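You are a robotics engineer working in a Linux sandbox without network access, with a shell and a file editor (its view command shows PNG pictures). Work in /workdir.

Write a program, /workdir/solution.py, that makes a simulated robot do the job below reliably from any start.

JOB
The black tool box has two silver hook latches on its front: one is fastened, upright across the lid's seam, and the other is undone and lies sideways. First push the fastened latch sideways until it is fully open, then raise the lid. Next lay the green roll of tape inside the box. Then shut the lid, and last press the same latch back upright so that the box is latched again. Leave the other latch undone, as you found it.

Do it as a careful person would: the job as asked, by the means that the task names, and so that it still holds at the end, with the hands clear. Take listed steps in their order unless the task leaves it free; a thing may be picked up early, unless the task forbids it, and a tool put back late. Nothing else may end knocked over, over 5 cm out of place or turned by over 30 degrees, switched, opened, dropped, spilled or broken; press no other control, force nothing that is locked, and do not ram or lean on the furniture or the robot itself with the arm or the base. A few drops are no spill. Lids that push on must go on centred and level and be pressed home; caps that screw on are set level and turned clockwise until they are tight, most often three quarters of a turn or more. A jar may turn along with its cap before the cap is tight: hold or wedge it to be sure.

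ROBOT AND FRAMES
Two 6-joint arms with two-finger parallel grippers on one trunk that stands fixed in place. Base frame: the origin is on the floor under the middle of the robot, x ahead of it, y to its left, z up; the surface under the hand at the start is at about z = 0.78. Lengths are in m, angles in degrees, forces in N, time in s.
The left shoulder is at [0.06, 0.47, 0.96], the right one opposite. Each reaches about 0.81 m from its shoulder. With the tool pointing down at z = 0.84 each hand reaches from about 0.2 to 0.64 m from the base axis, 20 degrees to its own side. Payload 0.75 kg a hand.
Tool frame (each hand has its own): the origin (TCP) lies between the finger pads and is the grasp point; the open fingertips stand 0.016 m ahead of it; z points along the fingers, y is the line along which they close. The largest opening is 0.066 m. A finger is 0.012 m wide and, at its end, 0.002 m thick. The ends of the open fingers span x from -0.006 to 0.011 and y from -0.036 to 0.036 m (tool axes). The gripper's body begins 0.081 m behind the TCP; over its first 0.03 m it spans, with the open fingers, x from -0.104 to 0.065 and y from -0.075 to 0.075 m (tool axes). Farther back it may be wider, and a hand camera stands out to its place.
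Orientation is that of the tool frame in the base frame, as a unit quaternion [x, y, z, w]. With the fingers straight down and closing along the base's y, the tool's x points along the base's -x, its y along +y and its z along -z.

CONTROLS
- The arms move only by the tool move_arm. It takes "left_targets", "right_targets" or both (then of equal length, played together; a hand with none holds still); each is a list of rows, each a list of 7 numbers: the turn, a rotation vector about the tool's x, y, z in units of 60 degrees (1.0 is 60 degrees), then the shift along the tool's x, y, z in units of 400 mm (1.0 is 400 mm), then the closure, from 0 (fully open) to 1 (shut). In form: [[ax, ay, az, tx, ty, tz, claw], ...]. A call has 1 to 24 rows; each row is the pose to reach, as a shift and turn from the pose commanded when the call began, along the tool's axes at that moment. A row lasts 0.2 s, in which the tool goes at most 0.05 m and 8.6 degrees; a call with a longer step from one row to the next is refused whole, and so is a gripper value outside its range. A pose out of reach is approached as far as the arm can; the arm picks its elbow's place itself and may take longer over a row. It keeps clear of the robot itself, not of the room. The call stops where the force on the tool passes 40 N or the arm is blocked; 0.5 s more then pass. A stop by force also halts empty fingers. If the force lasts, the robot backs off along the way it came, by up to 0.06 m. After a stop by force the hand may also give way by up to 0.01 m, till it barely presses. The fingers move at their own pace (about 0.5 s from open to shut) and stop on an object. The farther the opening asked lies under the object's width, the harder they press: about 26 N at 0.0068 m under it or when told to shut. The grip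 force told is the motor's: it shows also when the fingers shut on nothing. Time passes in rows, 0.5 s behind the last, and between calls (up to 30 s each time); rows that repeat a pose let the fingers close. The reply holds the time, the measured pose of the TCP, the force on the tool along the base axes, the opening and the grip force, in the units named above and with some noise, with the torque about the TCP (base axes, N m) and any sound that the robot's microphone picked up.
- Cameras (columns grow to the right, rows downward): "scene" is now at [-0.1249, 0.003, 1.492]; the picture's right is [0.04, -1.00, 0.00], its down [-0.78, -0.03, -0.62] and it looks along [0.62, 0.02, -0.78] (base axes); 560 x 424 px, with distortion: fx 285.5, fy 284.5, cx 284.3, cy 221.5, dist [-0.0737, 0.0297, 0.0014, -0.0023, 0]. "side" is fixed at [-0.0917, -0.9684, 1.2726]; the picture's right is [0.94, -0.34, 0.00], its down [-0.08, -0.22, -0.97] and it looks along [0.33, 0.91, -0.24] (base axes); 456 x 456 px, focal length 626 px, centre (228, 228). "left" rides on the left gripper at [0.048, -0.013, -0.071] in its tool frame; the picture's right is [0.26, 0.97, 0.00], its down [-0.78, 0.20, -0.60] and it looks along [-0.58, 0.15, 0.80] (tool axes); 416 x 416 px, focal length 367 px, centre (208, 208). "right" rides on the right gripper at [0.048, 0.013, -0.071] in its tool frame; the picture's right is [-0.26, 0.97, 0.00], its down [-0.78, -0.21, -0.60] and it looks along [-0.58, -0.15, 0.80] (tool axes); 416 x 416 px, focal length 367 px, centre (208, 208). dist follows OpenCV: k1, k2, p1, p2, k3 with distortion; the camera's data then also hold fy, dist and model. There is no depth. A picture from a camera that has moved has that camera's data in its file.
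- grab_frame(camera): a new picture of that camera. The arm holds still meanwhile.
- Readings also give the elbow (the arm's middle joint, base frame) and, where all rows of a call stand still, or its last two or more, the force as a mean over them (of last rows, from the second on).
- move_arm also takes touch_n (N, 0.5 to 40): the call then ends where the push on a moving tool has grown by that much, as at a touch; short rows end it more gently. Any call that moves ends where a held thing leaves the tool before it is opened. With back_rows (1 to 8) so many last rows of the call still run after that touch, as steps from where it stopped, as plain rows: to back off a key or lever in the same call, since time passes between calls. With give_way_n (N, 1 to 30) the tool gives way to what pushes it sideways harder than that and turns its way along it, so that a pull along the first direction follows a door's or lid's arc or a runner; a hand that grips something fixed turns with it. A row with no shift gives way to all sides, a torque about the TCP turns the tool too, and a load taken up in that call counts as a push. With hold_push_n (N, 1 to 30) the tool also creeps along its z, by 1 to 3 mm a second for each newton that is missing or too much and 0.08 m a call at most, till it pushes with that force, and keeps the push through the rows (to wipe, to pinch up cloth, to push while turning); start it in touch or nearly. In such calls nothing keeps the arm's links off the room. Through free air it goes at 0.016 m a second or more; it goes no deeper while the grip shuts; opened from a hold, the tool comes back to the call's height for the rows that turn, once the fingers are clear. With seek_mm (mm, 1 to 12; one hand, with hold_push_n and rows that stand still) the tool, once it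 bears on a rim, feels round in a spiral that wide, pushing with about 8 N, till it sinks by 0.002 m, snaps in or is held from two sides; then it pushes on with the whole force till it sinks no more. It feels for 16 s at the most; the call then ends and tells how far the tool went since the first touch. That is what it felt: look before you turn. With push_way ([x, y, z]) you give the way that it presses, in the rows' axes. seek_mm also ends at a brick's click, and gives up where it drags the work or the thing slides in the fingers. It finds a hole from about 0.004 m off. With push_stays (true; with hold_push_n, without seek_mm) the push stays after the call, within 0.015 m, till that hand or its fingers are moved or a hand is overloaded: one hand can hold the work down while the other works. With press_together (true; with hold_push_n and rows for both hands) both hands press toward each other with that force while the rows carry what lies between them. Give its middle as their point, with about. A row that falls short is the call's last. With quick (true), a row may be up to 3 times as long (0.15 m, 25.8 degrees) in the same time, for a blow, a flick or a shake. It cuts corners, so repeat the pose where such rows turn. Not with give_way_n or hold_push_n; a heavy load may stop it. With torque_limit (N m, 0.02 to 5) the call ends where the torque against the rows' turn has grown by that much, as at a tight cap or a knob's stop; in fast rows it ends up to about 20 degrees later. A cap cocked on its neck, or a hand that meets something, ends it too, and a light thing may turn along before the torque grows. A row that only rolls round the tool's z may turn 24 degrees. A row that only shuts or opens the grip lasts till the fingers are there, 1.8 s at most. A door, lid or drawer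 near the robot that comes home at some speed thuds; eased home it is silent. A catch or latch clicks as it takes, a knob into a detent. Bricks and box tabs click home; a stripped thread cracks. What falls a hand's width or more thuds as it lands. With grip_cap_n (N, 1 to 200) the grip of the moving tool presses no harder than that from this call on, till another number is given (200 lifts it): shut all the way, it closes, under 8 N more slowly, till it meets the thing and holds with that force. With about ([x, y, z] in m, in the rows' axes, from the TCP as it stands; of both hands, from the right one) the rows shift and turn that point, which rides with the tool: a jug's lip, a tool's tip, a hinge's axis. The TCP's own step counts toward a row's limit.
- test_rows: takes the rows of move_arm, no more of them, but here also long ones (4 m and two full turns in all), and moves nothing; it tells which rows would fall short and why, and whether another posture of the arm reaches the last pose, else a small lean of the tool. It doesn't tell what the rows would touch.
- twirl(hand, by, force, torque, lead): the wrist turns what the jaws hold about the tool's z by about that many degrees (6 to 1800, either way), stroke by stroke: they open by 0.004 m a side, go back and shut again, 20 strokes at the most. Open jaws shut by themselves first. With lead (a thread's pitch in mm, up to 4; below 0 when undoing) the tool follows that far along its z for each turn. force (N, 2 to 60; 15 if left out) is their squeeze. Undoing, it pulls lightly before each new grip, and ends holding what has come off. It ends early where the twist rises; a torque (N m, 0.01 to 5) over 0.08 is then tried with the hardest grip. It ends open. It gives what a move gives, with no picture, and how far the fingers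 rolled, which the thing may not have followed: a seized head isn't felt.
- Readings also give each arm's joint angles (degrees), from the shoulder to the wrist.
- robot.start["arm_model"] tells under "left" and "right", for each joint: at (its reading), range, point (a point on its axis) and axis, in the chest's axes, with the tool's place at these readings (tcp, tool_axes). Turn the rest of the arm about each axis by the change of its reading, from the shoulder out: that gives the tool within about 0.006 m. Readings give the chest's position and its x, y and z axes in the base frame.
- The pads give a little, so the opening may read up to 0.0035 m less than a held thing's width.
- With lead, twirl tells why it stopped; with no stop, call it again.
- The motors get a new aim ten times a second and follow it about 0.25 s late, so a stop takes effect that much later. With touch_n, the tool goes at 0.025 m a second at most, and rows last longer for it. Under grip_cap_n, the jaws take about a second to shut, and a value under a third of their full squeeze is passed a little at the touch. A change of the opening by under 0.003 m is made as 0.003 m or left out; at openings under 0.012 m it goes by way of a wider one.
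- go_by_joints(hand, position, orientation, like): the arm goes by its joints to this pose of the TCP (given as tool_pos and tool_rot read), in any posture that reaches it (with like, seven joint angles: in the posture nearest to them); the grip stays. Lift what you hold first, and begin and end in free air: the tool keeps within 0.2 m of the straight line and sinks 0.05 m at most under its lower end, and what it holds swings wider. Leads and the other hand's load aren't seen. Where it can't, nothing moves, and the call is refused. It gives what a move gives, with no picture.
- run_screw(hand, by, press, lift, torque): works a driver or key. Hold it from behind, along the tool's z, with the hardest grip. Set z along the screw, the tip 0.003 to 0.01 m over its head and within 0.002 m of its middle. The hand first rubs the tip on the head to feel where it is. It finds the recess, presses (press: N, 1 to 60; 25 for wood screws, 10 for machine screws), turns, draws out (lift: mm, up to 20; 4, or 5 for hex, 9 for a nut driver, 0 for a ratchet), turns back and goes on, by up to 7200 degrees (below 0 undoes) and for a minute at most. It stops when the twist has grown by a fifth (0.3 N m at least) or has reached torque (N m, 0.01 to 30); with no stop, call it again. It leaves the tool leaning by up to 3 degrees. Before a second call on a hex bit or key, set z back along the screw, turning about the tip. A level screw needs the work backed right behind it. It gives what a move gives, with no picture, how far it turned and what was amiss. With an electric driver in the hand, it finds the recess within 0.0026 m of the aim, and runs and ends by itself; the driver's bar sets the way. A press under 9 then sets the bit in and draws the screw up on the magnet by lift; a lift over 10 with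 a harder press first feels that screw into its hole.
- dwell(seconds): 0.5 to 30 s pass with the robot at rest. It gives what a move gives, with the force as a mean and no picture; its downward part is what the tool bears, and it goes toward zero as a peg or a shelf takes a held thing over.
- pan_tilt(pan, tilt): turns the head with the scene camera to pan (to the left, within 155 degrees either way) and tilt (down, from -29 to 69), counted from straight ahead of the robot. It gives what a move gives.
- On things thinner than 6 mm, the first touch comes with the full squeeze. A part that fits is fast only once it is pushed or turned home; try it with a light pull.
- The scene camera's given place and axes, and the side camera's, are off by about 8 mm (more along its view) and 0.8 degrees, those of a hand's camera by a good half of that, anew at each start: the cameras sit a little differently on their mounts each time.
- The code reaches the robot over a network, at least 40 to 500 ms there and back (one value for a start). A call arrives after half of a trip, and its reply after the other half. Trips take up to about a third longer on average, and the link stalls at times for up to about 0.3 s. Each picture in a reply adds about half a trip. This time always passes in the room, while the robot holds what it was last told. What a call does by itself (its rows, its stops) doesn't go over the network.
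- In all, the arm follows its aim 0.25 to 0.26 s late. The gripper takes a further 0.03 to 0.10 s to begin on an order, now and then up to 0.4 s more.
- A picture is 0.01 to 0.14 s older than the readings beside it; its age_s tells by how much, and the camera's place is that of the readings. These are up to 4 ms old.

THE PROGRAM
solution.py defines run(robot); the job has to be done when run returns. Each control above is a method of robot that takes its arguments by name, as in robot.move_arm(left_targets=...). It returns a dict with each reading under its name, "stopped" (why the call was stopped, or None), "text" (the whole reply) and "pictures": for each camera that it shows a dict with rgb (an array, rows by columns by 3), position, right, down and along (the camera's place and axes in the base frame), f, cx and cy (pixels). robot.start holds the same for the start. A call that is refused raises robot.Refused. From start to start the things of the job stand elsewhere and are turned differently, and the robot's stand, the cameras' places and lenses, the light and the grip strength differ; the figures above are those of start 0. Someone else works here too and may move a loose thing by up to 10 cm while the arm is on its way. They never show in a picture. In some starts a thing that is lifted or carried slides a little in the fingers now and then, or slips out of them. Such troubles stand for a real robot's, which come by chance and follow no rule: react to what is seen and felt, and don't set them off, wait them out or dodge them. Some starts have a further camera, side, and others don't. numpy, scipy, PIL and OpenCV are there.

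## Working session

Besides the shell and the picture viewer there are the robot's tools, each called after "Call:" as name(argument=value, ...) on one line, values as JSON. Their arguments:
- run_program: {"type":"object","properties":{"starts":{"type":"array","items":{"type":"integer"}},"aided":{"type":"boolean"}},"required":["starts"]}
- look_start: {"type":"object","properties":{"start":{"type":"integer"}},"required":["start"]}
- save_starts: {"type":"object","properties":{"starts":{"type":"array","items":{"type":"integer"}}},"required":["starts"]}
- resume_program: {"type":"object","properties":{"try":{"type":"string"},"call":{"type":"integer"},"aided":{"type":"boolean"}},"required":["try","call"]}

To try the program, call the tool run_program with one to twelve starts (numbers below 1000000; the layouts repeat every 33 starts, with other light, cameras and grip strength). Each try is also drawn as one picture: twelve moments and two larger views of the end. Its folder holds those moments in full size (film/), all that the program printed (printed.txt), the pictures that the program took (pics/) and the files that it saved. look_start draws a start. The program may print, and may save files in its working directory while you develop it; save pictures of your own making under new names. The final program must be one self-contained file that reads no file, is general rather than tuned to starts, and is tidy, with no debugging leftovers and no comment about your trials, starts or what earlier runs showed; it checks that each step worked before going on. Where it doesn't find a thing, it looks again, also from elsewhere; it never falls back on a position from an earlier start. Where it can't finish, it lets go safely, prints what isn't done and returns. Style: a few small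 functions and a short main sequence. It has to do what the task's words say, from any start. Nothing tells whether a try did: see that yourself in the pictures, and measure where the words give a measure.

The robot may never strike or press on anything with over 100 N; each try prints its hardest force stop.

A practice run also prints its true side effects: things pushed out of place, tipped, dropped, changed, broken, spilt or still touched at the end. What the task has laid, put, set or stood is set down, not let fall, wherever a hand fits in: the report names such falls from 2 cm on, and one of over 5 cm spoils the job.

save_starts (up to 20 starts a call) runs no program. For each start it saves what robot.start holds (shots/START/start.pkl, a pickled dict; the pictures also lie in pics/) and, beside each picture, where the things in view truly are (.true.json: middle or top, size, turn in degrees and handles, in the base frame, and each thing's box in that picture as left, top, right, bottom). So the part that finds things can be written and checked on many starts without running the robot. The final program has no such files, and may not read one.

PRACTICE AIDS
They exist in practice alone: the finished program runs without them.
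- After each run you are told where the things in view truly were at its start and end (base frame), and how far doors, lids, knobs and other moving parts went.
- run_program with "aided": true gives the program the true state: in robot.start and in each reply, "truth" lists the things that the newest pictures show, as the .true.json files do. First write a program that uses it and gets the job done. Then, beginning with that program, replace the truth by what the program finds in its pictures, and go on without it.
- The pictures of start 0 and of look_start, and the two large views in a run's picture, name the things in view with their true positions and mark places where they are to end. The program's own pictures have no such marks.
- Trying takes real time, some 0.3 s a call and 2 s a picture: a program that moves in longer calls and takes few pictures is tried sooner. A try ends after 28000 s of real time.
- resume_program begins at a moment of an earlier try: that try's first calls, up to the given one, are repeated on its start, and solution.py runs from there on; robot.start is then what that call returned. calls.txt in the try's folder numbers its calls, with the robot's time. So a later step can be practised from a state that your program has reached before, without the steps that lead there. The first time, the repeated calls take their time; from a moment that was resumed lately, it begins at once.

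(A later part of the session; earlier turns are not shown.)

```bash
cd /workdir && cat solution.py | sed -n 1,420p
```

```text
"""Unlatch the tool box, open it, lay the tape inside, shut it and latch it again."""
import itertools
from contextlib import contextmanager, suppress

import cv2
import numpy as np
from numpy.linalg import inv, norm
from scipy.spatial.transform import Rotation


# ---------------------------------------------------------------- geometry

def turn(axis, degrees):
    return Rotation.from_euler(axis, degrees, degrees=True).as_matrix()


def spin(vector):
    return Rotation.from_rotvec(vector).as_matrix()


def rotvec(matrix):
    return Rotation.from_matrix(matrix).as_rotvec()


def pose(rotation=np.eye(3), position=(0, 0, 0)):
    frame = np.eye(4)
    frame[:3, :3], frame[:3, 3] = rotation, position
    return frame


def apply(frame, points):
    return np.asarray(points) @ frame[:3, :3].T + frame[:3, 3]


def nudge(frame, twist):
    """The frame shifted by twist[:3] and turned about its origin by twist[3:]."""
    return pose(spin(twist[3:]) @ frame[:3, :3], frame[:3, 3] + twist[:3])


def gap(target, frame):
    """The twist that nudges frame onto target."""
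    return np.r_[target[:3, 3] - frame[:3, 3], rotvec(target[:3, :3] @ frame[:3, :3].T)]


def tool(point, pitch=0, yaw=0, roll=0, at=(0, 0, 0)):
    """Tool pose with its point `at` on `point`. Pitch 0 points down, 90 ahead."""
    rotation = turn("z", yaw) @ turn("y", -pitch) @ np.diag([-1., 1, -1]) @ turn("z", roll)
    return pose(rotation, np.asarray(point) - rotation @ at)


def raised(frame, height):
    return nudge(frame, np.r_[0, 0, height, 0, 0, 0])


def drawn_back(frame, distance):
    return frame @ pose(position=[0, 0, -distance])


def cuboids(*millimetres):
    return np.array(millimetres, float).reshape(-1, 3, 2) / 1000


# Shapes in the box's frame: origin on the floor under its middle, x to its back, y to the left.
TABLE, BOX_FLOOR, LID_OPEN, LATCH_OPEN = 0.78, 0.784, 105, 90
HINGE = np.array([0.106, 0, 0.904])
PIVOTS = np.array([[-0.108, -0.112, 0.881], [-0.108, 0.112, 0.881]])
BODY = cuboids((-104, 104, -200, 200, 780, 903))
LID = cuboids((-104, 104, -200, 200, 904, 955.5), (-104, 104, -200, 200, 956.5, 959.5), (-120, -104, -35, 35, 909, 916),
              (-9, 9, -75, 75, 976, 983), (-7, 7, -74, -62, 960, 976), (-7, 7, 62, 74, 960, 976))
LID_FRONT, LID_RIM, LID_TOP = LID[0, 0, 0], LID[0, 2, 0], LID[1, 2, 1]
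HOOK = cuboids((-2, 2, -12, 6, -6, 6), (-2, 2, -12, -4, 6, 40), (-2, 2, -12, 8, 40, 46),
               (-16, -2, -12, -8, 27, 46))
TAPE_RADIUS, TAPE_CORE, TAPE_HEIGHT = 0.031, 0.0203, 0.019
# The robot's own deck (base frame), and the corners of a finger and of its root (tool frame).
DECK = cuboids((-400, 165, -700, 700, 700, 830))
FINGER = np.array([[-15.2, 3.1, -25.6], [-0.9, -0.7, 16], [9, -0.7, 16], [9, 1.6, 16], [15.3, 14.8, -15.2]]) / 1000
KNUCKLE = np.array([[15, 0, -27], [15, 33, -25], [15, 47, -37], [-16, 0, -26], [-26, 0, -63], [-26, 47, -63],
                    [15, 15, -15]]) / 1000


def lid_frame(degrees):
    rotation = turn("y", degrees)
    return pose(rotation, HINGE - rotation @ HINGE)


def hook_frame(hook, degrees):
    return pose(turn("x", degrees), PIVOTS[hook])


def fingers(points, width):
    """Points of a finger, placed on both fingers at this opening."""
    one = points + [0, 0.52 * width, 0]
    return one, one * [1, -1, 1]


def pieces_along(corners, count):
    """Short pieces (start, end) spread along each side of a polyline."""
    share = (np.arange(count)[:, None, None] + [[1], [1.1]]) / (count + 1)
    return np.concatenate([a + share * (b - a) for a, b in corners])


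def circle_pieces(radius, height, count):
    angles = np.linspace(0, 2 * np.pi, count, endpoint=False)[:, None] + [0, 0.01]
    return np.stack([radius * np.cos(angles), radius * np.sin(angles), height + 0 * angles], -1)


# ---------------------------------------------------------------- pictures

class View:
    """One picture with its camera, and the edges in it."""
    BINS = 12

    def __init__(self, picture):
        self.rgb = picture["rgb"]
        self.height, self.width = self.rgb.shape[:2]
        axes = np.array([picture["right"], picture["down"], picture["along"]]).T
        self.frame = pose(spin(rotvec(axes)), picture["position"])
        self.focal = np.array([picture["f"], picture.get("fy", picture["f"])])
        self.centre = np.array([picture["cx"], picture["cy"]]) - 0.5
        self.dist = np.array(picture.get("dist", [0] * 5), float)
        self.log = np.log(cv2.GaussianBlur(self.rgb.astype(np.float32), (0, 0), 0.8) + 10)
        self.hidden = np.zeros((self.height, self.width), np.uint8)

    def pixels(self, points):
        """Project points given in the camera's frame."""
        x, y = np.moveaxis(points[..., :2] / np.maximum(points[..., 2:], 1e-3), -1, 0)
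        k1, k2, p1, p2, _ = self.dist
        r = np.minimum(x * x + y * y, 4)
        k = 1 + k1 * r + k2 * r * r
        return np.stack([x * k + 2 * p1 * x * y + p2 * (r + 2 * x * x),
                         y * k + 2 * p2 * x * y + p1 * (r + 2 * y * y)], -1) * self.focal + self.centre

    def cells(self, pixels):
        u, v = np.moveaxis(np.rint(pixels).astype(int), -1, 0)
        return v.clip(0, self.height - 1), u.clip(0, self.width - 1)

    def shows(self, pixels):
        v, u = self.cells(pixels)
        inside = (u > 3) & (v > 3) & (u < self.width - 4) & (v < self.height - 4)
        return inside & (self.hidden[v, u] == 0)

    def hide(self, points):
        """Leave out the part of the picture that these points (camera frame) span."""
        hull = cv2.convexHull(np.rint(self.pixels(points)).astype(np.int32))
        cv2.fillPoly(self.hidden, [hull], 1)
        cv2.polylines(self.hidden, [hull], True, 1, 11)

    def line_distances(self):
        """For each direction, every pixel's distance to a straight edge that runs that way."""
        canvas = np.full((self.BINS, self.height, self.width), 255, np.uint8)
        for plane in (self.log.mean(2), self.log[..., 0]):
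            grey = np.clip((plane - np.log(14)) * 86, 0, 255).astype(np.uint8)
            lines = cv2.createLineSegmentDetector().detect(grey)[0]
            for x0, y0, x1, y1 in [] if lines is None else lines.reshape(-1, 4).tolist():
                if np.hypot(x1 - x0, y1 - y0) > 7:
                    low = int(np.floor(np.arctan2(y1 - y0, x1 - x0) / np.pi * self.BINS))
                    for k in (low, low + 1):
                        cv2.line(canvas[k % self.BINS], (round(x0), round(y0)), (round(x1), round(y1)), 0)
        return np.array([cv2.distanceTransform(c, cv2.DIST_L2, 3) for c in canvas])

    def edge_offsets(self, pieces, reach):
        """For each piece: its normal, how far off the nearest clear edge lies, and its clarity."""
        along = pieces[:, 1] - pieces[:, 0]
        along /= norm(along, axis=1)[:, None] + 1e-9
        normal = np.c_[-along[:, 1], along[:, 0]]
        steps = np.arange(-reach - 1, reach + 1.1, 0.5)
        grid = (pieces[:, 0, None, None] + normal[:, None, None] * steps[:, None, None]
                + along[:, None, None] * np.arange(-3, 4)[:, None]).astype(np.float32)
        profile = cv2.remap(self.log, grid.reshape(len(grid), -1, 2), None, cv2.INTER_LINEAR,
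                            borderMode=cv2.BORDER_REPLICATE).reshape(len(grid), -1, 7, 3).mean(2)
        slope = norm(profile[:, 2:] - profile[:, :-2], axis=2) / np.sqrt(3)
        low, mid, high, steps = slope[:, :-2], slope[:, 1:-1], slope[:, 2:], steps[2:-2]
        peak = (mid >= low) & (mid > high)
        best = np.arange(len(grid)), np.argmax(peak * np.sqrt(mid) * np.exp(-(steps / reach) ** 2 / 2), 1)
        shift = peak * (high - low) / np.maximum(2 * mid - low - high, 1e-6) / 4
        return normal, steps[best[1]] + shift[best], (peak * np.clip(mid / 0.02 - 0.6, 0, 1))[best]

    def support(self, pieces):
        """The share of these pieces that lie on an edge of the picture."""
        pieces = pieces[self.shows(pieces[:, 0])]
        if len(pieces) < 12:
            return 0.0
        _, offset, clarity = self.edge_offsets(pieces, 2)
        return float(np.mean(clarity * (np.abs(offset) < 1.5)))

    def greenness(self, pixels):
        red, green, blue = np.moveaxis(self.log[self.cells(pixels)], -1, 0)
        return np.clip((green - np.maximum(red, blue)) / 0.1 - 0.2, 0, 1)

    def green_ring(self, camera, level, step=0.002):
        """Where on this level a green ring of the tape's size lies, if there is one."""
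        grid = np.stack(np.meshgrid(np.arange(0.15, 0.7, step), np.arange(-0.48, 0.48, step), level), -1)[:, :, 0]
        seen = apply(inv(camera), grid)
        pixels = self.pixels(seen)
        shown, greenness = self.shows(pixels) & (seen[..., 2] > 0.03), self.greenness(pixels)
        radius = np.hypot(*np.mgrid[-25:26, -25:26]) * step

        def share(inner, outer, unseen):
            kernel = ((radius >= inner) & (radius < outer)).astype(float)
            return cv2.filter2D(np.where(shown, greenness, unseen), -1, kernel / kernel.sum())
        score = share(0.021, 0.029, 0.3) - share(0, 0.013, 0.2) - share(0.035, 0.048, 0.1)
        return grid.reshape(-1, 3)[score.argmax(), :2] if score.max() > 0.35 else None


def edges_of(cuboid):
    for axis, i, j in itertools.product(range(3), (0, 1), (0, 1)):
        start = cuboid[range(3), np.roll([0, i, j], axis)]
        yield start, np.where(np.arange(3) == axis, cuboid[:, 1], start)


def in_shadow(points, eye, cuboid):
    """Which points does the cuboid hide from the eye?"""
    rays = eye - points
    rays[np.abs(rays) < 1e-9] = 1e-9
    share = ((cuboid + [2e-4, -2e-4]).T[:, None] - points) / rays
    return share.min(0).max(1).clip(0) < share.max(0).min(1).clip(None, 1)


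def visible_pieces(view, frame, shape, obstacles, margin):
    """Short pieces of a shape's edges that the camera sees. Frames lead into the camera's."""
    found = [np.zeros((0, 2, 3))]
    for start, end in (edge for cuboid in shape for edge in edges_of(cuboid)):
        points = np.linspace(start, end, 200)
        seen = apply(frame, points)
        pixels = view.pixels(seen)
        keep = (seen[:, 2] > 0.03) & (pixels > -margin).all(1)
        keep &= (pixels < np.add([view.width, view.height], margin)).all(1)
        run = np.r_[0, np.cumsum(norm(np.diff(pixels[keep], axis=0), axis=1))]
        length = norm(end - start)
        if run[-1] >= 5:
            count = max(1, round(run[-1] / np.clip(view.focal[0] / 30 * (length / 0.1) ** 0.3, 4, 14)))
            points = points[keep][np.searchsorted(run, (np.arange(count) + 0.5) / count * run[-1])]
            found.append(np.stack([points, points + (end - start) / length / 1000], 1))
    pieces = np.concatenate(found)
    for other, solids in obstacles:
        for cuboid in solids:
            points = apply(inv(other) @ frame, pieces[:, 0])
            pieces = pieces[~in_shadow(points, inv(other)[:3, 3], cuboid)]
    return pieces


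# A model is a function (state, margin) -> projection, and a projection a function
# state -> pixels of the edge pieces that were visible when it was made.

def linearise(project, state, free):
    pixels = project(state)
    slopes = np.zeros((len(pixels), 2, len(state)))
    for k in free:
        slopes[..., k] = (project(state + 1e-5 * (np.arange(len(state)) == k)) - pixels)[:, 0] / 1e-5
    return pixels, slopes


def search(view, model, mean, cov, free, rng, count=2500):
    """The likely state whose edges lie best on the picture's lines, by narrowing random guesses."""
    distances = view.line_distances()
    root = np.zeros((len(mean), len(free)))
    root[free] = np.linalg.cholesky(cov[np.ix_(free, free)])
    guesses, best = 1.15 * rng.standard_normal((2 * count, len(free))), np.zeros(len(free))
    for margin in (60, 60, 60, 15, 15, 15, 15, 15, 15):
        state = mean + root @ best
        pieces, slopes = linearise(model(state, margin), state, free)
        if len(pieces) < 10:
            break
        du, dv = (pieces[:, 1] - pieces[:, 0]).T
        bins = np.rint(np.arctan2(dv, du) / np.pi * view.BINS).astype(int) % view.BINS
        moves = (guesses - best) @ (slopes @ root).reshape(-1, len(free)).T
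        pixels = (pieces[:, 0] + moves.reshape(len(guesses), -1, 2)).astype(np.float32)
        scale = np.clip(np.median(norm(pixels.std(0), axis=1)) / 3, 2, 14)
        hits = 1 / (1 + (distances[(bins, *view.cells(pixels))] / scale) ** 2)
        score = np.where(view.shows(pixels), hits, 0.4).mean(1) - 0.002 * (guesses ** 2).sum(1)
        elite = guesses[np.argsort(-score)[:60]]
        best = elite[:5].mean(0)
        jitter = rng.multivariate_normal(0 * best, np.atleast_2d(np.cov(elite.T)), count)
        guesses = np.r_[elite, rng.choice(elite, count) + jitter * rng.uniform(0.1, 0.8, (count, 1))]
    return mean + root @ best


def refine(view, model, state, mean, cov, free, noise):
    """Pull the model onto the nearest edges. Gives the state and its covariance."""
    for reach in (6, 4, 3, 2.5, 2, 2):
        pieces, slopes = linearise(model(state, 0), state, free)
        keep = view.shows(pieces[:, 0])
        if keep.sum() < 25:
            return mean, cov
        normal, offset, clarity = view.edge_offsets(pieces[keep], reach)
        rows, step = np.einsum("mi,mik->mk", normal, slopes[keep]), 0 * state
        for _ in range(4):
            weight = clarity / (1 + ((offset - rows @ step) / reach * 2) ** 2) / noise ** 2
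            sharper = inv(inv(cov) + rows.T @ (rows * weight[:, None]))
            step = sharper @ (rows.T @ (weight * offset) + inv(cov) @ (mean - state))
        state = state + step
    return state, (sharper + sharper.T) / 2


def fit(view, model, priors, free, enough, proof=None, noise=3.0):
    """The best (match, state, cov) of a few searches from each prior; one that is good enough ends them."""
    rng, results = np.random.default_rng(0), []
    for mean, cov in (priors * 3)[:max(3, len(priors))]:
        state, cov = refine(view, model, search(view, model, mean, cov, free, rng), mean, cov, free, noise)
        match = view.support(model(state, 0)(state))
        results.append((min(match, proof(state)) if proof else match, state, cov))
        if results[-1][0] >= enough:
            break
    return max(results, key=lambda result: result[0])


# ---------------------------------------------------------------- arms

class Failed(Exception):
    """A step that could not be done."""


class OutOfReach(Failed):
    """A move that the arm could follow only in part."""


def require(condition, complaint):
    if not condition:
        raise Failed(complaint)


class Hand:
    """One arm. Its moves are given as true poses: they allow for the joints' errors and friction."""
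    JOINTS = [0, 1, 3, 4, 5, 6]
    # Friction: a joint turns only once its command leads it by this much, besides its sag.
    PLAY = np.radians([0.18, 0.9, 0.42, 0.2, 0.3, 0.2])

    def __init__(self, robot, side):
        self.robot, self.side = robot, side
        model = robot.start["arm_model"][side]
        chest = pose(np.transpose(robot.start["chest axes"]), robot.start["chest position"])
        self.axes = np.array(model["axis"])[self.JOINTS] @ chest[:3, :3].T
        self.points = apply(chest, model["point"])[self.JOINTS]
        self.rest = chest @ pose(spin(rotvec(np.transpose(model["tool_axes"]))), model["tcp"])
        self.rest_joints = np.radians(model["at"])[self.JOINTS]
        self.limits = np.radians(model["range"])[self.JOINTS].T
        s = 1 if side == "left" else -1
        self.nominal_mount = pose(spin(rotvec([[0.2561 * s, -0.7757, -0.5768], [0.9666, 0.2053 * s, 0.153 * s],
                                               [0, -0.5968, 0.8024]])), [0.048, -0.0128 * s, -0.0703])
        self.mount, self.errors, self.closure, self.load = self.nominal_mount, np.zeros(6), 0.0, []
        self.read(robot.start)
        self.aim, self.sag = self.reading, np.zeros(6)
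        self.reported_mount = inv(self.reading) @ View(robot.start["pictures"][side]).frame

    def read(self, reply):
        self.reading = pose(Rotation.from_quat(reply[self.side + "_tool_rot"]).as_matrix(),
                            reply[self.side + "_tool_pos"])
        self.joints = self.solve(self.reading, np.radians(reply[self.side + "_joint angles"])[self.JOINTS])
        self.width = reply[self.side + "_grip_width"]
        self.heard_thud = "thud" in reply.get("text", "")

    def chain(self, joints):
        """The tool's pose at these joint angles, and the twist that each joint gives it."""
        frame, lines = np.eye(4), []
        for axis, point, rotation in zip(self.axes, self.points,
                                         spin(self.axes * (joints - self.rest_joints)[:, None])):
            lines.append((frame[:3, :3] @ axis, apply(frame, point)))
            frame = frame @ pose(rotation, point - rotation @ point)
        frame = frame @ self.rest
        axes, points = np.swapaxes(lines, 0, 1)
        return frame, np.c_[np.cross(axes, frame[:3, 3] - points), axes].T

    def solve(self, target, joints, errors=0):
        """Joint readings near the given ones that bring the tool as close to target as it gets."""
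        weights, (low, high) = np.array([1, 1, 1, 0.2, 0.2, 0.2]), self.limits
        for _ in range(60):
            frame, twists = self.chain(joints + errors)
            rows, short = twists * weights[:, None], gap(target, frame) * weights
            rows[:, np.where(short @ rows > 0, joints >= high, joints <= low)] = 0
            step = np.linalg.solve(rows.T @ rows + (1e-5 + 0.1 * norm(short)) * np.eye(6), short @ rows)
            joints = np.clip(joints + step / max(1, norm(step) / 0.3), low, high)
            if norm(step) < 1e-5:
                break
        return joints

    def reaches(self, target):
        nearest = self.chain(self.solve(target, self.joints, self.errors) + self.errors)[0]
        return norm(gap(target, nearest)[:3]) < 0.01

    @property
    def frame(self):
        return self.chain(self.joints + self.errors)[0]

    @property
    def holds_tape(self):
        return self.closure > 0.1 and self.width > 1.7 * TAPE_RADIUS

    def set_opening(self, width):
        closure = float(np.clip(1 - width / 0.066, 0, 1))
        if closure != self.closure:
            self.closure, self.load = closure, []
            self.play([self.aim] * 3)

    def play(self, aims):
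        """Command these poses, one a row."""
        for first in range(0, len(aims), 24):
            steps = [inv(self.aim) @ aim for aim in aims[first:first + 24]]
            rows = [[*np.degrees(rotvec(s[:3, :3])) / 60, *s[:3, 3] / 0.4, self.closure] for s in steps]
            reply = self.robot.move_arm(**{self.side + "_targets": np.array(rows).tolist()})
            self.read(reply)
            if reply["stopped"] or "out of reach" in reply["text"]:
                self.aim, self.sag = self.reading, np.zeros(6)
                require(not reply["stopped"], reply["stopped"])
                raise OutOfReach(f"the {self.side} hand cannot reach that far")
            self.aim = self.aim @ steps[-1]

    def lead(self):
        return self.solve(self.aim, self.joints) - self.joints

    def follow(self, *targets, pace=0.03, free=True):
        """Go through the targets in straight lines, by at most `pace` a row. In free air, learn the sag."""
        joints, turned_at, way, lead, aims = self.joints, self.joints, np.zeros(6), self.lead(), [self.aim]
        for target in subdivide([self.frame, *targets], pace)[1:]:
            wanted = self.solve(target, joints, self.errors)
            moves = np.abs(wanted - joints) > np.radians(0.06)
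            turned_at = np.where(moves & (way * (wanted - joints) <= 0), joints, turned_at)
            way, joints = np.where(moves, np.sign(wanted - joints), way), np.where(moves, wanted, joints)
            lead = np.where(way, self.sag + way * self.PLAY, lead)
            aims.append(self.chain(np.clip(wanted + lead, *self.limits))[0])
        self.play(subdivide(aims, 0.045)[1:] + aims[-1:])
```

```bash
cd /workdir && cat solution.py | sed -n 421,900p
```

```text
        if free:
            lead, turned = self.lead(), way * (self.joints - turned_at) > np.radians(0.15)
            self.sag = np.where(turned, lead - way * self.PLAY, self.sag.clip(lead - self.PLAY, lead + self.PLAY))

    def settle(self, target, within=0.0015, pace=0.02):
        """Go to target and work off what the arm falls short."""
        for _ in range(4):
            with suppress(OutOfReach):
                self.follow(target, pace=pace)
            short = norm(gap(target, self.frame)[:3])
            if short < within:
                return
        require(short < within + 0.008, f"the {self.side} hand does not get there")


def subdivide(frames, pace):
    """The same path in steps of at most `pace` metres, and of a turn in keeping with that."""
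    path = frames[:1]
    for start, end in zip(frames, frames[1:]):
        twist = gap(end, start)
        count = int(max(norm(twist[:3]) / pace, norm(twist[3:]) / min(5 * pace, 0.14))) + 1
        path += [nudge(start, twist * k / count) for k in range(1, count + 1)]
    return path


# ---------------------------------------------------------------- what is known

class World:
    """A Gaussian estimate of the box, its moving parts, the tape and the errors of cameras and joints."""
    BOX, LID, HOOKS, TAPE = [0, 1, 2], 3, [4, 5], [6, 7]
    ERRORS = {"scene": [*range(8, 14)], "left": [*range(14, 20)], "right": [*range(20, 26)]}

    def __init__(self, robot):
        self.robot = robot
        self.hands = {side: Hand(robot, side) for side in ("left", "right")}
        self.left, self.right = self.hands.values()
        self.state = np.r_[0.37, 0.14, 0, 0, 0, LATCH_OPEN, np.zeros(20)]
        self.cov = np.diag(np.r_[0.05, 0.07, 10, [0.1] * 5, 0.004, 0.004, 0.008, [0.012] * 3, [0.023] * 12] ** 2)
        self.latch = 0

    @property
    def latch_angle(self):
        return self.state[self.HOOKS[self.latch]].clip(0, LATCH_OPEN)

    def box(self, state=None):
        x, y, yaw = (self.state if state is None else state)[self.BOX]
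        return pose(turn("z", yaw), [x, y, 0])

    def supposing(self, part, value, spread):
        """The estimate with one part forgotten, and taken to be at about this value."""
        state, cov = self.state.copy(), self.cov.copy()
        cov[part], cov[:, part] = 0, 0
        state[part], cov[part, part] = value, spread ** 2
        return state, cov

    def expect(self, part, value, spread):
        self.state, self.cov = self.supposing(part, value, spread)

    def loosen(self, part, spread):
        self.cov[part, part] += np.square(spread)

    def snap(self, camera):
        """A new picture, which knows where its camera truly is in a given state."""
        view, errors = View(self.robot.grab_frame(camera=camera)["pictures"][camera]), self.ERRORS[camera]
        view.errors = errors
        if camera == "scene":
            view.camera = lambda state: view.frame @ nudge(np.eye(4), state[errors])
            return view
        hand = self.hands[camera]
        joints = hand.solve(view.frame @ inv(hand.reported_mount), hand.joints)
        view.camera = lambda state: hand.chain(joints + state[errors])[0] @ hand.mount
        for outline in (*fingers(FINGER, hand.width), *fingers(KNUCKLE, hand.width), *hand.load):
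            view.hide(apply(inv(hand.mount), outline))
        self.loosen(errors, 0.006)
        return view

    def box_model(self, view, only=None):
        def parts(state):
            eye = inv(view.camera(state))
            box = eye @ self.box(state)
            return {"deck": (eye, DECK), "body": (box, BODY), self.LID: (box @ lid_frame(state[self.LID]), LID),
                    **{part: (box @ hook_frame(k, state[part]), HOOK) for k, part in enumerate(self.HOOKS)}}

        def projection(state, margin):
            solids = parts(state)
            pieces = {part: visible_pieces(view, *solids[part], solids.values(), margin)
                      for part in only or ["body", self.LID, *self.HOOKS]}
            return lambda state: view.pixels(np.concatenate(
                [apply(frame, pieces[part]) for part, (frame, _) in parts(state).items() if part in pieces]))
        return projection

    def tape_model(self, view):
        def projection(state, _):
            foot = circle_pieces(TAPE_RADIUS, 0, 60)
            toward = view.camera(state)[:2, 3] - state[self.TAPE] - foot[:, 0, :2]
            pieces = np.concatenate([circle_pieces(TAPE_RADIUS, TAPE_HEIGHT, 60),
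                                     circle_pieces(TAPE_CORE, TAPE_HEIGHT, 40),
                                     foot[(toward * foot[:, 0, :2]).sum(1) > 0.0005]])
            return lambda state: view.pixels(apply(inv(view.camera(state)), pieces + [*state[self.TAPE], TABLE]))
        return projection

    def learn(self, view, model, parts, priors, proof=None, least=0.62, enough=0.77):
        """Fit a model to a picture. Tells whether it matched; a poor match is not taken up."""
        match, state, cov = fit(view, model, priors, parts + view.errors, enough, proof)
        if match >= least:
            self.state, self.cov = state, cov
            for side, hand in self.hands.items():
                hand.errors = state[self.ERRORS[side]]
        return match >= least

    def see_box(self, hand):
        """Look at the box from a hand."""
        view = self.snap(hand)
        return self.learn(view, self.box_model(view), [*self.BOX, self.LID], [(self.state, self.cov)])

    def see_whole_box(self):
        """Look at the box from the head. An open lid shows as a plain panel behind it, where else the bench shows."""
        def panel_agrees(state):
            panel = np.stack(np.meshgrid(np.linspace(-0.085, 0.07, 12), np.linspace(-0.17, 0.17, 24), 0.93), -1)
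            seen = apply(inv(view.camera(state)) @ self.box(state) @ lid_frame(LID_OPEN), panel.reshape(-1, 3))
            red, green, blue = view.log[view.cells(view.pixels(seen))].T
            return float((green.std() + 3 * (red - blue).std() < 0.6) == (state[self.LID] > LID_OPEN / 2))
        view = self.snap("scene")
        lids = sorted((0, LID_OPEN), key=lambda lid: abs(lid - self.state[self.LID]))
        priors = [self.supposing(self.LID, lid, 2.5) for lid in lids]
        return self.learn(view, self.box_model(view), [*self.BOX, self.LID], priors, panel_agrees, 0.72, 0.87)

    def see_latch(self, expected):
        """Look at the box from the left hand, and measure the latch's angle. The hook itself has to match."""
        def hook_agrees(state):
            return view.support(self.box_model(view, [part])(state, 0)(state)) - 0.001 * abs(state[part] - expected)
        view, part = self.snap("left"), self.HOOKS[self.latch]
        angles = np.r_[expected, np.linspace(0, LATCH_OPEN, 6)].clip(0, LATCH_OPEN)
        priors = [self.supposing(part, angle, 7) for angle in angles]
        return self.learn(view, self.box_model(view), [*self.BOX, part], priors, hook_agrees)

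    def see_tape(self, camera):
        """Look for the tape by its colour. From a hand, its outline also tells how far off it is."""
        def green_share(state):
            ring = circle_pieces(0.025, TABLE + TAPE_HEIGHT, 30)[:, 0] + [*state[self.TAPE], 0]
            return view.greenness(view.pixels(apply(inv(view.camera(state)), ring))).mean() + 0.2
        view = self.snap(camera)
        spot = view.green_ring(view.camera(self.state), TABLE + TAPE_HEIGHT)
        priors = [] if spot is None else [self.supposing(self.TAPE, spot, 0.012)]
        if camera != "scene":
            return self.learn(view, self.tape_model(view), self.TAPE, [(self.state, self.cov), *priors], green_share)
        if priors:
            self.state, self.cov = priors[0]
        return bool(priors)


def calibrate(hand, picture):
    """Find how the hand's camera sits on its mount from the outlines of the fingers."""
    view = View(picture)
    pieces = np.concatenate([pieces_along([(o[0], o[1]), (o[3], o[4])], 18) for o in fingers(FINGER, hand.width)]
                            + [pieces_along([(o[1], o[2])], 8) for o in fingers(FINGER, hand.width)])

    def mount(state):
        return hand.nominal_mount @ nudge(np.eye(4), state)

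    def project(state):
        return view.pixels(apply(inv(mount(state)), pieces))
    prior = np.r_[0, 0.0006, -0.004, 0, 0, 0], np.diag(np.r_[0.0025, 0.0025, 0.0055, [0.008] * 3] ** 2)
    match, state, _ = fit(view, lambda *_: project, [prior], [*range(6)], 0.9, noise=1.5)
    return match, mount(state)


# ---------------------------------------------------------------- getting about

PARK = {"left": tool([0.25, 0.36, 1.12]), "right": tool([0.25, -0.33, 1.08])}
CLEAR, HOLD_DEPTH, TAB_RADIUS = 1.06, 0.03, 0.038
# The two corners of a fingertip (tool frame); the heel is the lower one when the hand leans.
TOE, HEEL = np.array([-0.0009, 0, 0.016]), np.array([0.009, 0, 0.016])


def above(frame):
    """The same pose, at a height that is clear of the box."""
    return raised(frame, max(0, CLEAR - frame[2, 3]))


@contextmanager
def at_work(hand, back=0.0):
    """However the work ends: back off along the fingers, rise clear of the box and park, open."""
    sag = hand.sag
    try:
        yield hand
    finally:
        hand.sag, free = sag, drawn_back(hand.frame, back)
        for target, pace in ((free, 0.02), (above(free), 0.02), (PARK[hand.side], 0.04)):
            with suppress(Failed):
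                hand.follow(target, pace=pace)
        if not hand.holds_tape:
            hand.set_opening(0.066)


def look_for(thing, hand, viewpoints, see):
    """Look from one viewpoint after another until the thing is seen."""
    for target in viewpoints:
        hand.follow(above(target), target)
        if see():
            return
    raise Failed(f"{thing} is not to be seen")


def prepare(world):
    """Park the hands, and set each one's camera by its fingers."""
    for side, hand in world.hands.items():
        found = [calibrate(hand, world.robot.start["pictures"][side])]
        hand.follow(PARK[side], pace=0.04)
        if found[0][0] < 0.9:
            found.append(calibrate(hand, world.robot.grab_frame(camera=side)["pictures"][side]))
        hand.mount = max(found, key=lambda result: result[0])[1]


def survey(world):
    """See from the head where the box stands and whether it is open."""
    world.loosen(world.BOX, [0.04, 0.04, 6])
    for pan, tilt in ((5, 52), (20, 46), (-10, 58)):
        world.robot.pan_tilt(pan=pan, tilt=tilt)
        if world.see_whole_box():
            return
    raise Failed("the box is not to be seen")


# ---------------------------------------------------------------- the latch

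def face_latch(world):
    """Bring the left hand before the latch and measure its angle."""
    viewpoints = [world.box() @ tool(PIVOTS[world.latch] + offset, pitch, -10)
                  for offset, pitch in (([-0.13, 0.02, 0.1], 20), ([-0.09, -0.01, 0.07], 28))]
    look_for("the latch", world.left, viewpoints, lambda: world.see_latch(world.latch_angle))
    return world.latch_angle


def find_fastened_latch(world):
    with at_work(world.left):
        for hook in (0, 1):
            world.latch = hook
            if face_latch(world) < LATCH_OPEN / 2:
                return
    raise Failed("no latch is fastened")


@contextmanager
def box_held(world):
    """Press on the lid with the right hand: the box is so light that it would slide before the latch turns."""
    def on_lid(offset, pitch):
        return world.box() @ tool(np.add([0.025, -0.165, LID_TOP], offset), pitch, 75, at=HEEL)
    with at_work(world.right) as right:
        viewpoints = on_lid([-0.03, -0.09, 0.1], 15), on_lid([-0.08, -0.14, 0.12], 15)
        look_for("the box", right, viewpoints, lambda: world.see_box("right"))
        right.set_opening(0)
        right.follow(on_lid([0, 0, 0.03], 30))
        right.follow(on_lid([0, 0, -0.002], 30), pace=0.01)
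        right.follow(on_lid([-0.003, -0.007, -HOLD_DEPTH], 30), pace=0.005)
        require(apply(right.frame, HEEL)[2] > LID_TOP - HOLD_DEPTH / 2, "the right hand does not bear on the lid")
        world.expect(world.LID, 0, 0.05)
        yield


def latch_pose(world, degrees, way, push, off=0.0):
    """A fingertip of the open left hand on the latch's tab, on the side from which it turns this way.

    The finger is aimed `push` beyond the tab's face and `off` away from the box.
    """
    if way > 0:
        # At first the finger keeps in front of the pin that the hook catches.
        shift = [-np.interp(degrees, [15, 45], [0.0095, 0.005]) - off, 0, 0.0065]
        face, pitch, yaw = -0.008, 45, -10
    else:
        shift = [-0.004 - off, 0, -0.013 * np.sin(np.radians(degrees))]
        face, pitch, yaw = -0.012, 55, 5
    point = PIVOTS[world.latch] + turn("x", degrees) @ [0, face - way * push, TAB_RADIUS] + shift
    return world.box() @ tool(point, pitch, yaw, at=TOE + [0, 0.0335 * way, 0])


def push_latch(world, goal):
    """Push the latch round to the goal in short strokes, each harder by what the last one fell short."""
    def measure(expected):
        world.loosen(world.BOX, [0.002, 0.003, 0.6])
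        require(world.see_latch(expected), "the latch is not to be seen")
        return world.latch_angle
    left, angle, way, push = world.left, world.latch_angle, 1 if goal else -1, 0.004
    for off, within in ((0.03, 0.004), (0, 0.0015)):
        left.settle(latch_pose(world, angle, way, -0.015 if goal else -0.007, off), within)
        angle = measure(angle)
    for _ in range(8):
        if abs(goal - angle) < 1:
            break
        stroke = np.linspace(angle, angle + way * min(abs(goal - angle) + 8, 26), 6)
        left.follow(*[latch_pose(world, degrees, way, push) for degrees in stroke[1:]], pace=0.005, free=False)
        angle = measure(stroke[-1])
        push = np.clip(push + way * np.radians(stroke[-1] - angle) * TAB_RADIUS, 0.002, 0.025)
    left.follow(latch_pose(world, angle, way, -0.009), pace=0.005, free=False)
    left.follow(latch_pose(world, angle, way, -0.009, 0.025), pace=0.01)


def swing_latch(world, goal):
    """Bring the latch to the goal, and see with the finger off it that it stays there."""
    with box_held(world), at_work(world.left, back=0.04):
        if abs(face_latch(world) - goal) > 1:
            push_latch(world, goal)
            require(abs(world.latch_angle - goal) < 2, "the latch has not come round")
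            require(abs(face_latch(world) - goal) < 5, "the latch has not stayed")


# ---------------------------------------------------------------- the lid

CAGE = 0.03


def lip_pose(world, degrees, way):
    """The left hand with the lid's lip loose between its fingers, so that the lid can fall neither way.

    To keep clear of the deck and within reach, the hand turns less than the lid. The finger that bears
    the lid stays close to its wall: the lower one, except while the lid is drawn forward to its balance.
    """
    swerve, rise = np.interp(degrees, [0, 80], [15, 34]), np.interp(degrees, [0, 13, 72, LID_OPEN], [-9, 3, 3, 45])
    rotation = turn("y", -rise) @ tool([0, 0, 0], 90, -swerve, 90)[:3, :3]
    height, off = np.interp(degrees, [0, 13], [-0.0045, -0.006]), np.interp(degrees, [0, 13], [0.006, 0.005])
    finger = -1
    if way < 0:
        off -= np.interp(degrees, [52, 66, 79, 92], [0, 0.005, 0.005, 0])
        if rise > 3:
            finger, height = 1, np.interp(rise, [3, 45], [0.024, 0.027])
    tip = [LID_FRONT - off, 0, LID_RIM + height] - rotation @ (HEEL + [0, finger * CAGE / 2, 0])
    return world.box() @ lid_frame(degrees) @ pose(rotation, tip)


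def swing_lid(world, goal):
    """Ease the lid up or down to the goal, with a look after each stretch. A thud means that it has fallen."""
    start, way = world.state[world.LID], 1 if goal else -1
    if abs(start - goal) < 6:
        return
    with at_work(world.left, back=0.05) as left:
        left.follow(above(drawn_back(lip_pose(world, start, way), 0.055)), pace=0.04)
        seen = []
        for distance in (0.055, 0.028):
            left.settle(drawn_back(lip_pose(world, start, way), distance), within=0.003)
            seen.append(world.see_box("left"))
        require(any(seen), "the lid is not where it was")
        left.set_opening(CAGE)
        left.settle(lip_pose(world, start, way), pace=0.008)
        for stretch in np.linspace(start, goal, 25)[1:].reshape(8, -1):
            left.follow(*[lip_pose(world, degrees, way) for degrees in stretch],
                        pace=0.01 if abs(stretch[-1] - goal) > 1 else 0.003)
            if left.heard_thud:
                break
            world.loosen(world.BOX, [0.001, 0.001, 0.3])
            world.expect(world.LID, stretch[-1], 2.5)
            world.see_box("left")
    survey(world)
    require(abs(world.state[world.LID] - goal) < 6, "the lid has not followed")


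# ---------------------------------------------------------------- the tape

LEAN, GRIP_HEIGHT = 36, 0.004


def tape_pose(world, spot, level, behind=0.0, lean=LEAN):
    """The right hand, pointing along the box, round a tape that lies at this spot, or some way behind it."""
    yaw = world.state[world.BOX[2]] + 90
    return tool(np.r_[spot, level + GRIP_HEIGHT] + turn("z", yaw) @ [0.003 - behind, 0, 0], lean, yaw, at=HEEL)


def in_box(world, spot):
    return (np.abs(apply(inv(world.box()), [*spot, 0])[:2]) < BODY[0, :2, 1]).all()


def berth(world):
    """Where the tape is to lie: as near the right arm as leaves room for the hand."""
    return apply(world.box(), [-0.01, -0.056, 0])[:2]


def find_tape(world):
    """Look for the tape from the head, then from the right hand, over the table and into the box."""
    if not world.see_tape("scene"):
        spots = [0.33, -0.2], [0.47, -0.15], berth(world)
        viewpoints = [tape_pose(world, spot, TABLE + 0.22, 0.14, 5) for spot in spots]
        look_for("the tape", world.right, viewpoints, lambda: world.see_tape("right"))


def pick_tape(world):
    """Close in on the tape, looking again at each stage in case it has been moved, and grip it."""
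    def target(height, behind, lean=LEAN):
        return tape_pose(world, world.state[world.TAPE], TABLE + height, behind, lean)
    right = world.right
    right.follow(above(target(0.15, 0.1, 5)), target(0.15, 0.1, 5), pace=0.04)
    require(world.see_tape("right"), "the tape is not where it was")
    for height, behind in ((0.05, 0.07), (0.008, 0.042)):
        right.settle(target(height, behind), within=0.002)
        before = world.state[world.TAPE]
        require(world.see_tape("right") and norm(world.state[world.TAPE] - before) < 0.02, "the tape has been moved")
    right.settle(target(0, 0.028), within=0.001)
    right.follow(target(0, 0), pace=0.004)
    right.set_opening(0.045)
    require(right.holds_tape, "the fingers have missed the tape")
    outline = np.concatenate([circle_pieces(0.036, TABLE + height, 16)[:, 0] for height in (-0.002, 0.023)])
    right.load = [apply(inv(right.frame), outline + [*world.state[world.TAPE], 0])]


def lay_in_box(world):
    """Carry the tape over the box's right wall and set it down on the floor."""
    def target(height, behind=0.0, lean=LEAN):
        return tape_pose(world, berth(world), BOX_FLOOR + height, behind, lean)
    right = world.right
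    right.follow(raised(right.frame, 0.17), pace=0.02)
    world.loosen(world.BOX, [0.003, 0.003, 0.6])
    look_for("the box", right, (target(0.2, 0.27, 10), target(0.24, 0.22, 5)), lambda: world.see_box("right"))
    require(right.reaches(target(0)), "the box is out of reach")
    right.follow(target(0.15, 0.12), target(0.11, 0.04), pace=0.02)
    right.settle(target(0.09, 0.03), within=0.002)
    right.follow(target(0.04), target(0.02), pace=0.008)
    right.follow(target(-0.003), pace=0.004)
    require(right.holds_tape, "the tape has slipped")
    right.set_opening(0.066)
    right.follow(target(0.04), target(0.09, 0.03), target(0.16, 0.09), pace=0.01)


def stow_tape(world):
    """Lay the tape in the box and see that it lies there. Failing that, put it back."""
    with at_work(world.right) as right:
        find_tape(world)
        if in_box(world, world.state[world.TAPE]):
            return
        pick_tape(world)
        grip = right.frame
        try:
            lay_in_box(world)
        finally:
            if right.holds_tape:
                right.follow(above(right.frame), above(grip), pace=0.02)
                right.follow(grip, pace=0.008)
                right.set_opening(0.066)
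        world.expect(world.TAPE, berth(world), 0.01)
        right.follow(tape_pose(world, berth(world), TABLE + 0.2, 0.15, 5))
        require(world.see_tape("right") and in_box(world, world.state[world.TAPE]), "the tape is not in the box")


# ---------------------------------------------------------------- the job

def attempt(world, step, *arguments, tries=4):
    """Do a step; after a failure, look the place over and try it again."""
    for tried in range(1, tries + 1):
        try:
            survey(world)
            return step(world, *arguments)
        except Failed as complaint:
            print(f"{step.__name__}, try {tried}: {complaint}")
    raise Failed("giving up")


def run(robot):
    world = World(robot)
    steps = [("find the fastened latch", find_fastened_latch),
             ("open the latch", swing_latch, LATCH_OPEN),
             ("raise the lid", swing_lid, LID_OPEN),
             ("lay the tape in the box", stow_tape),
             ("shut the lid", swing_lid, 0),
             ("fasten the latch", swing_latch, 0)]
    try:
        prepare(world)
        while steps:
            attempt(world, *steps[0][1:])
            steps.pop(0)
        print("Done: the tape is in the box, and the box is shut and latched.")
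    except (Failed, robot.Refused) as complaint:
        print(f"Stopped ({complaint}). Not done:", ", ".join(step[0] for step in steps))
```

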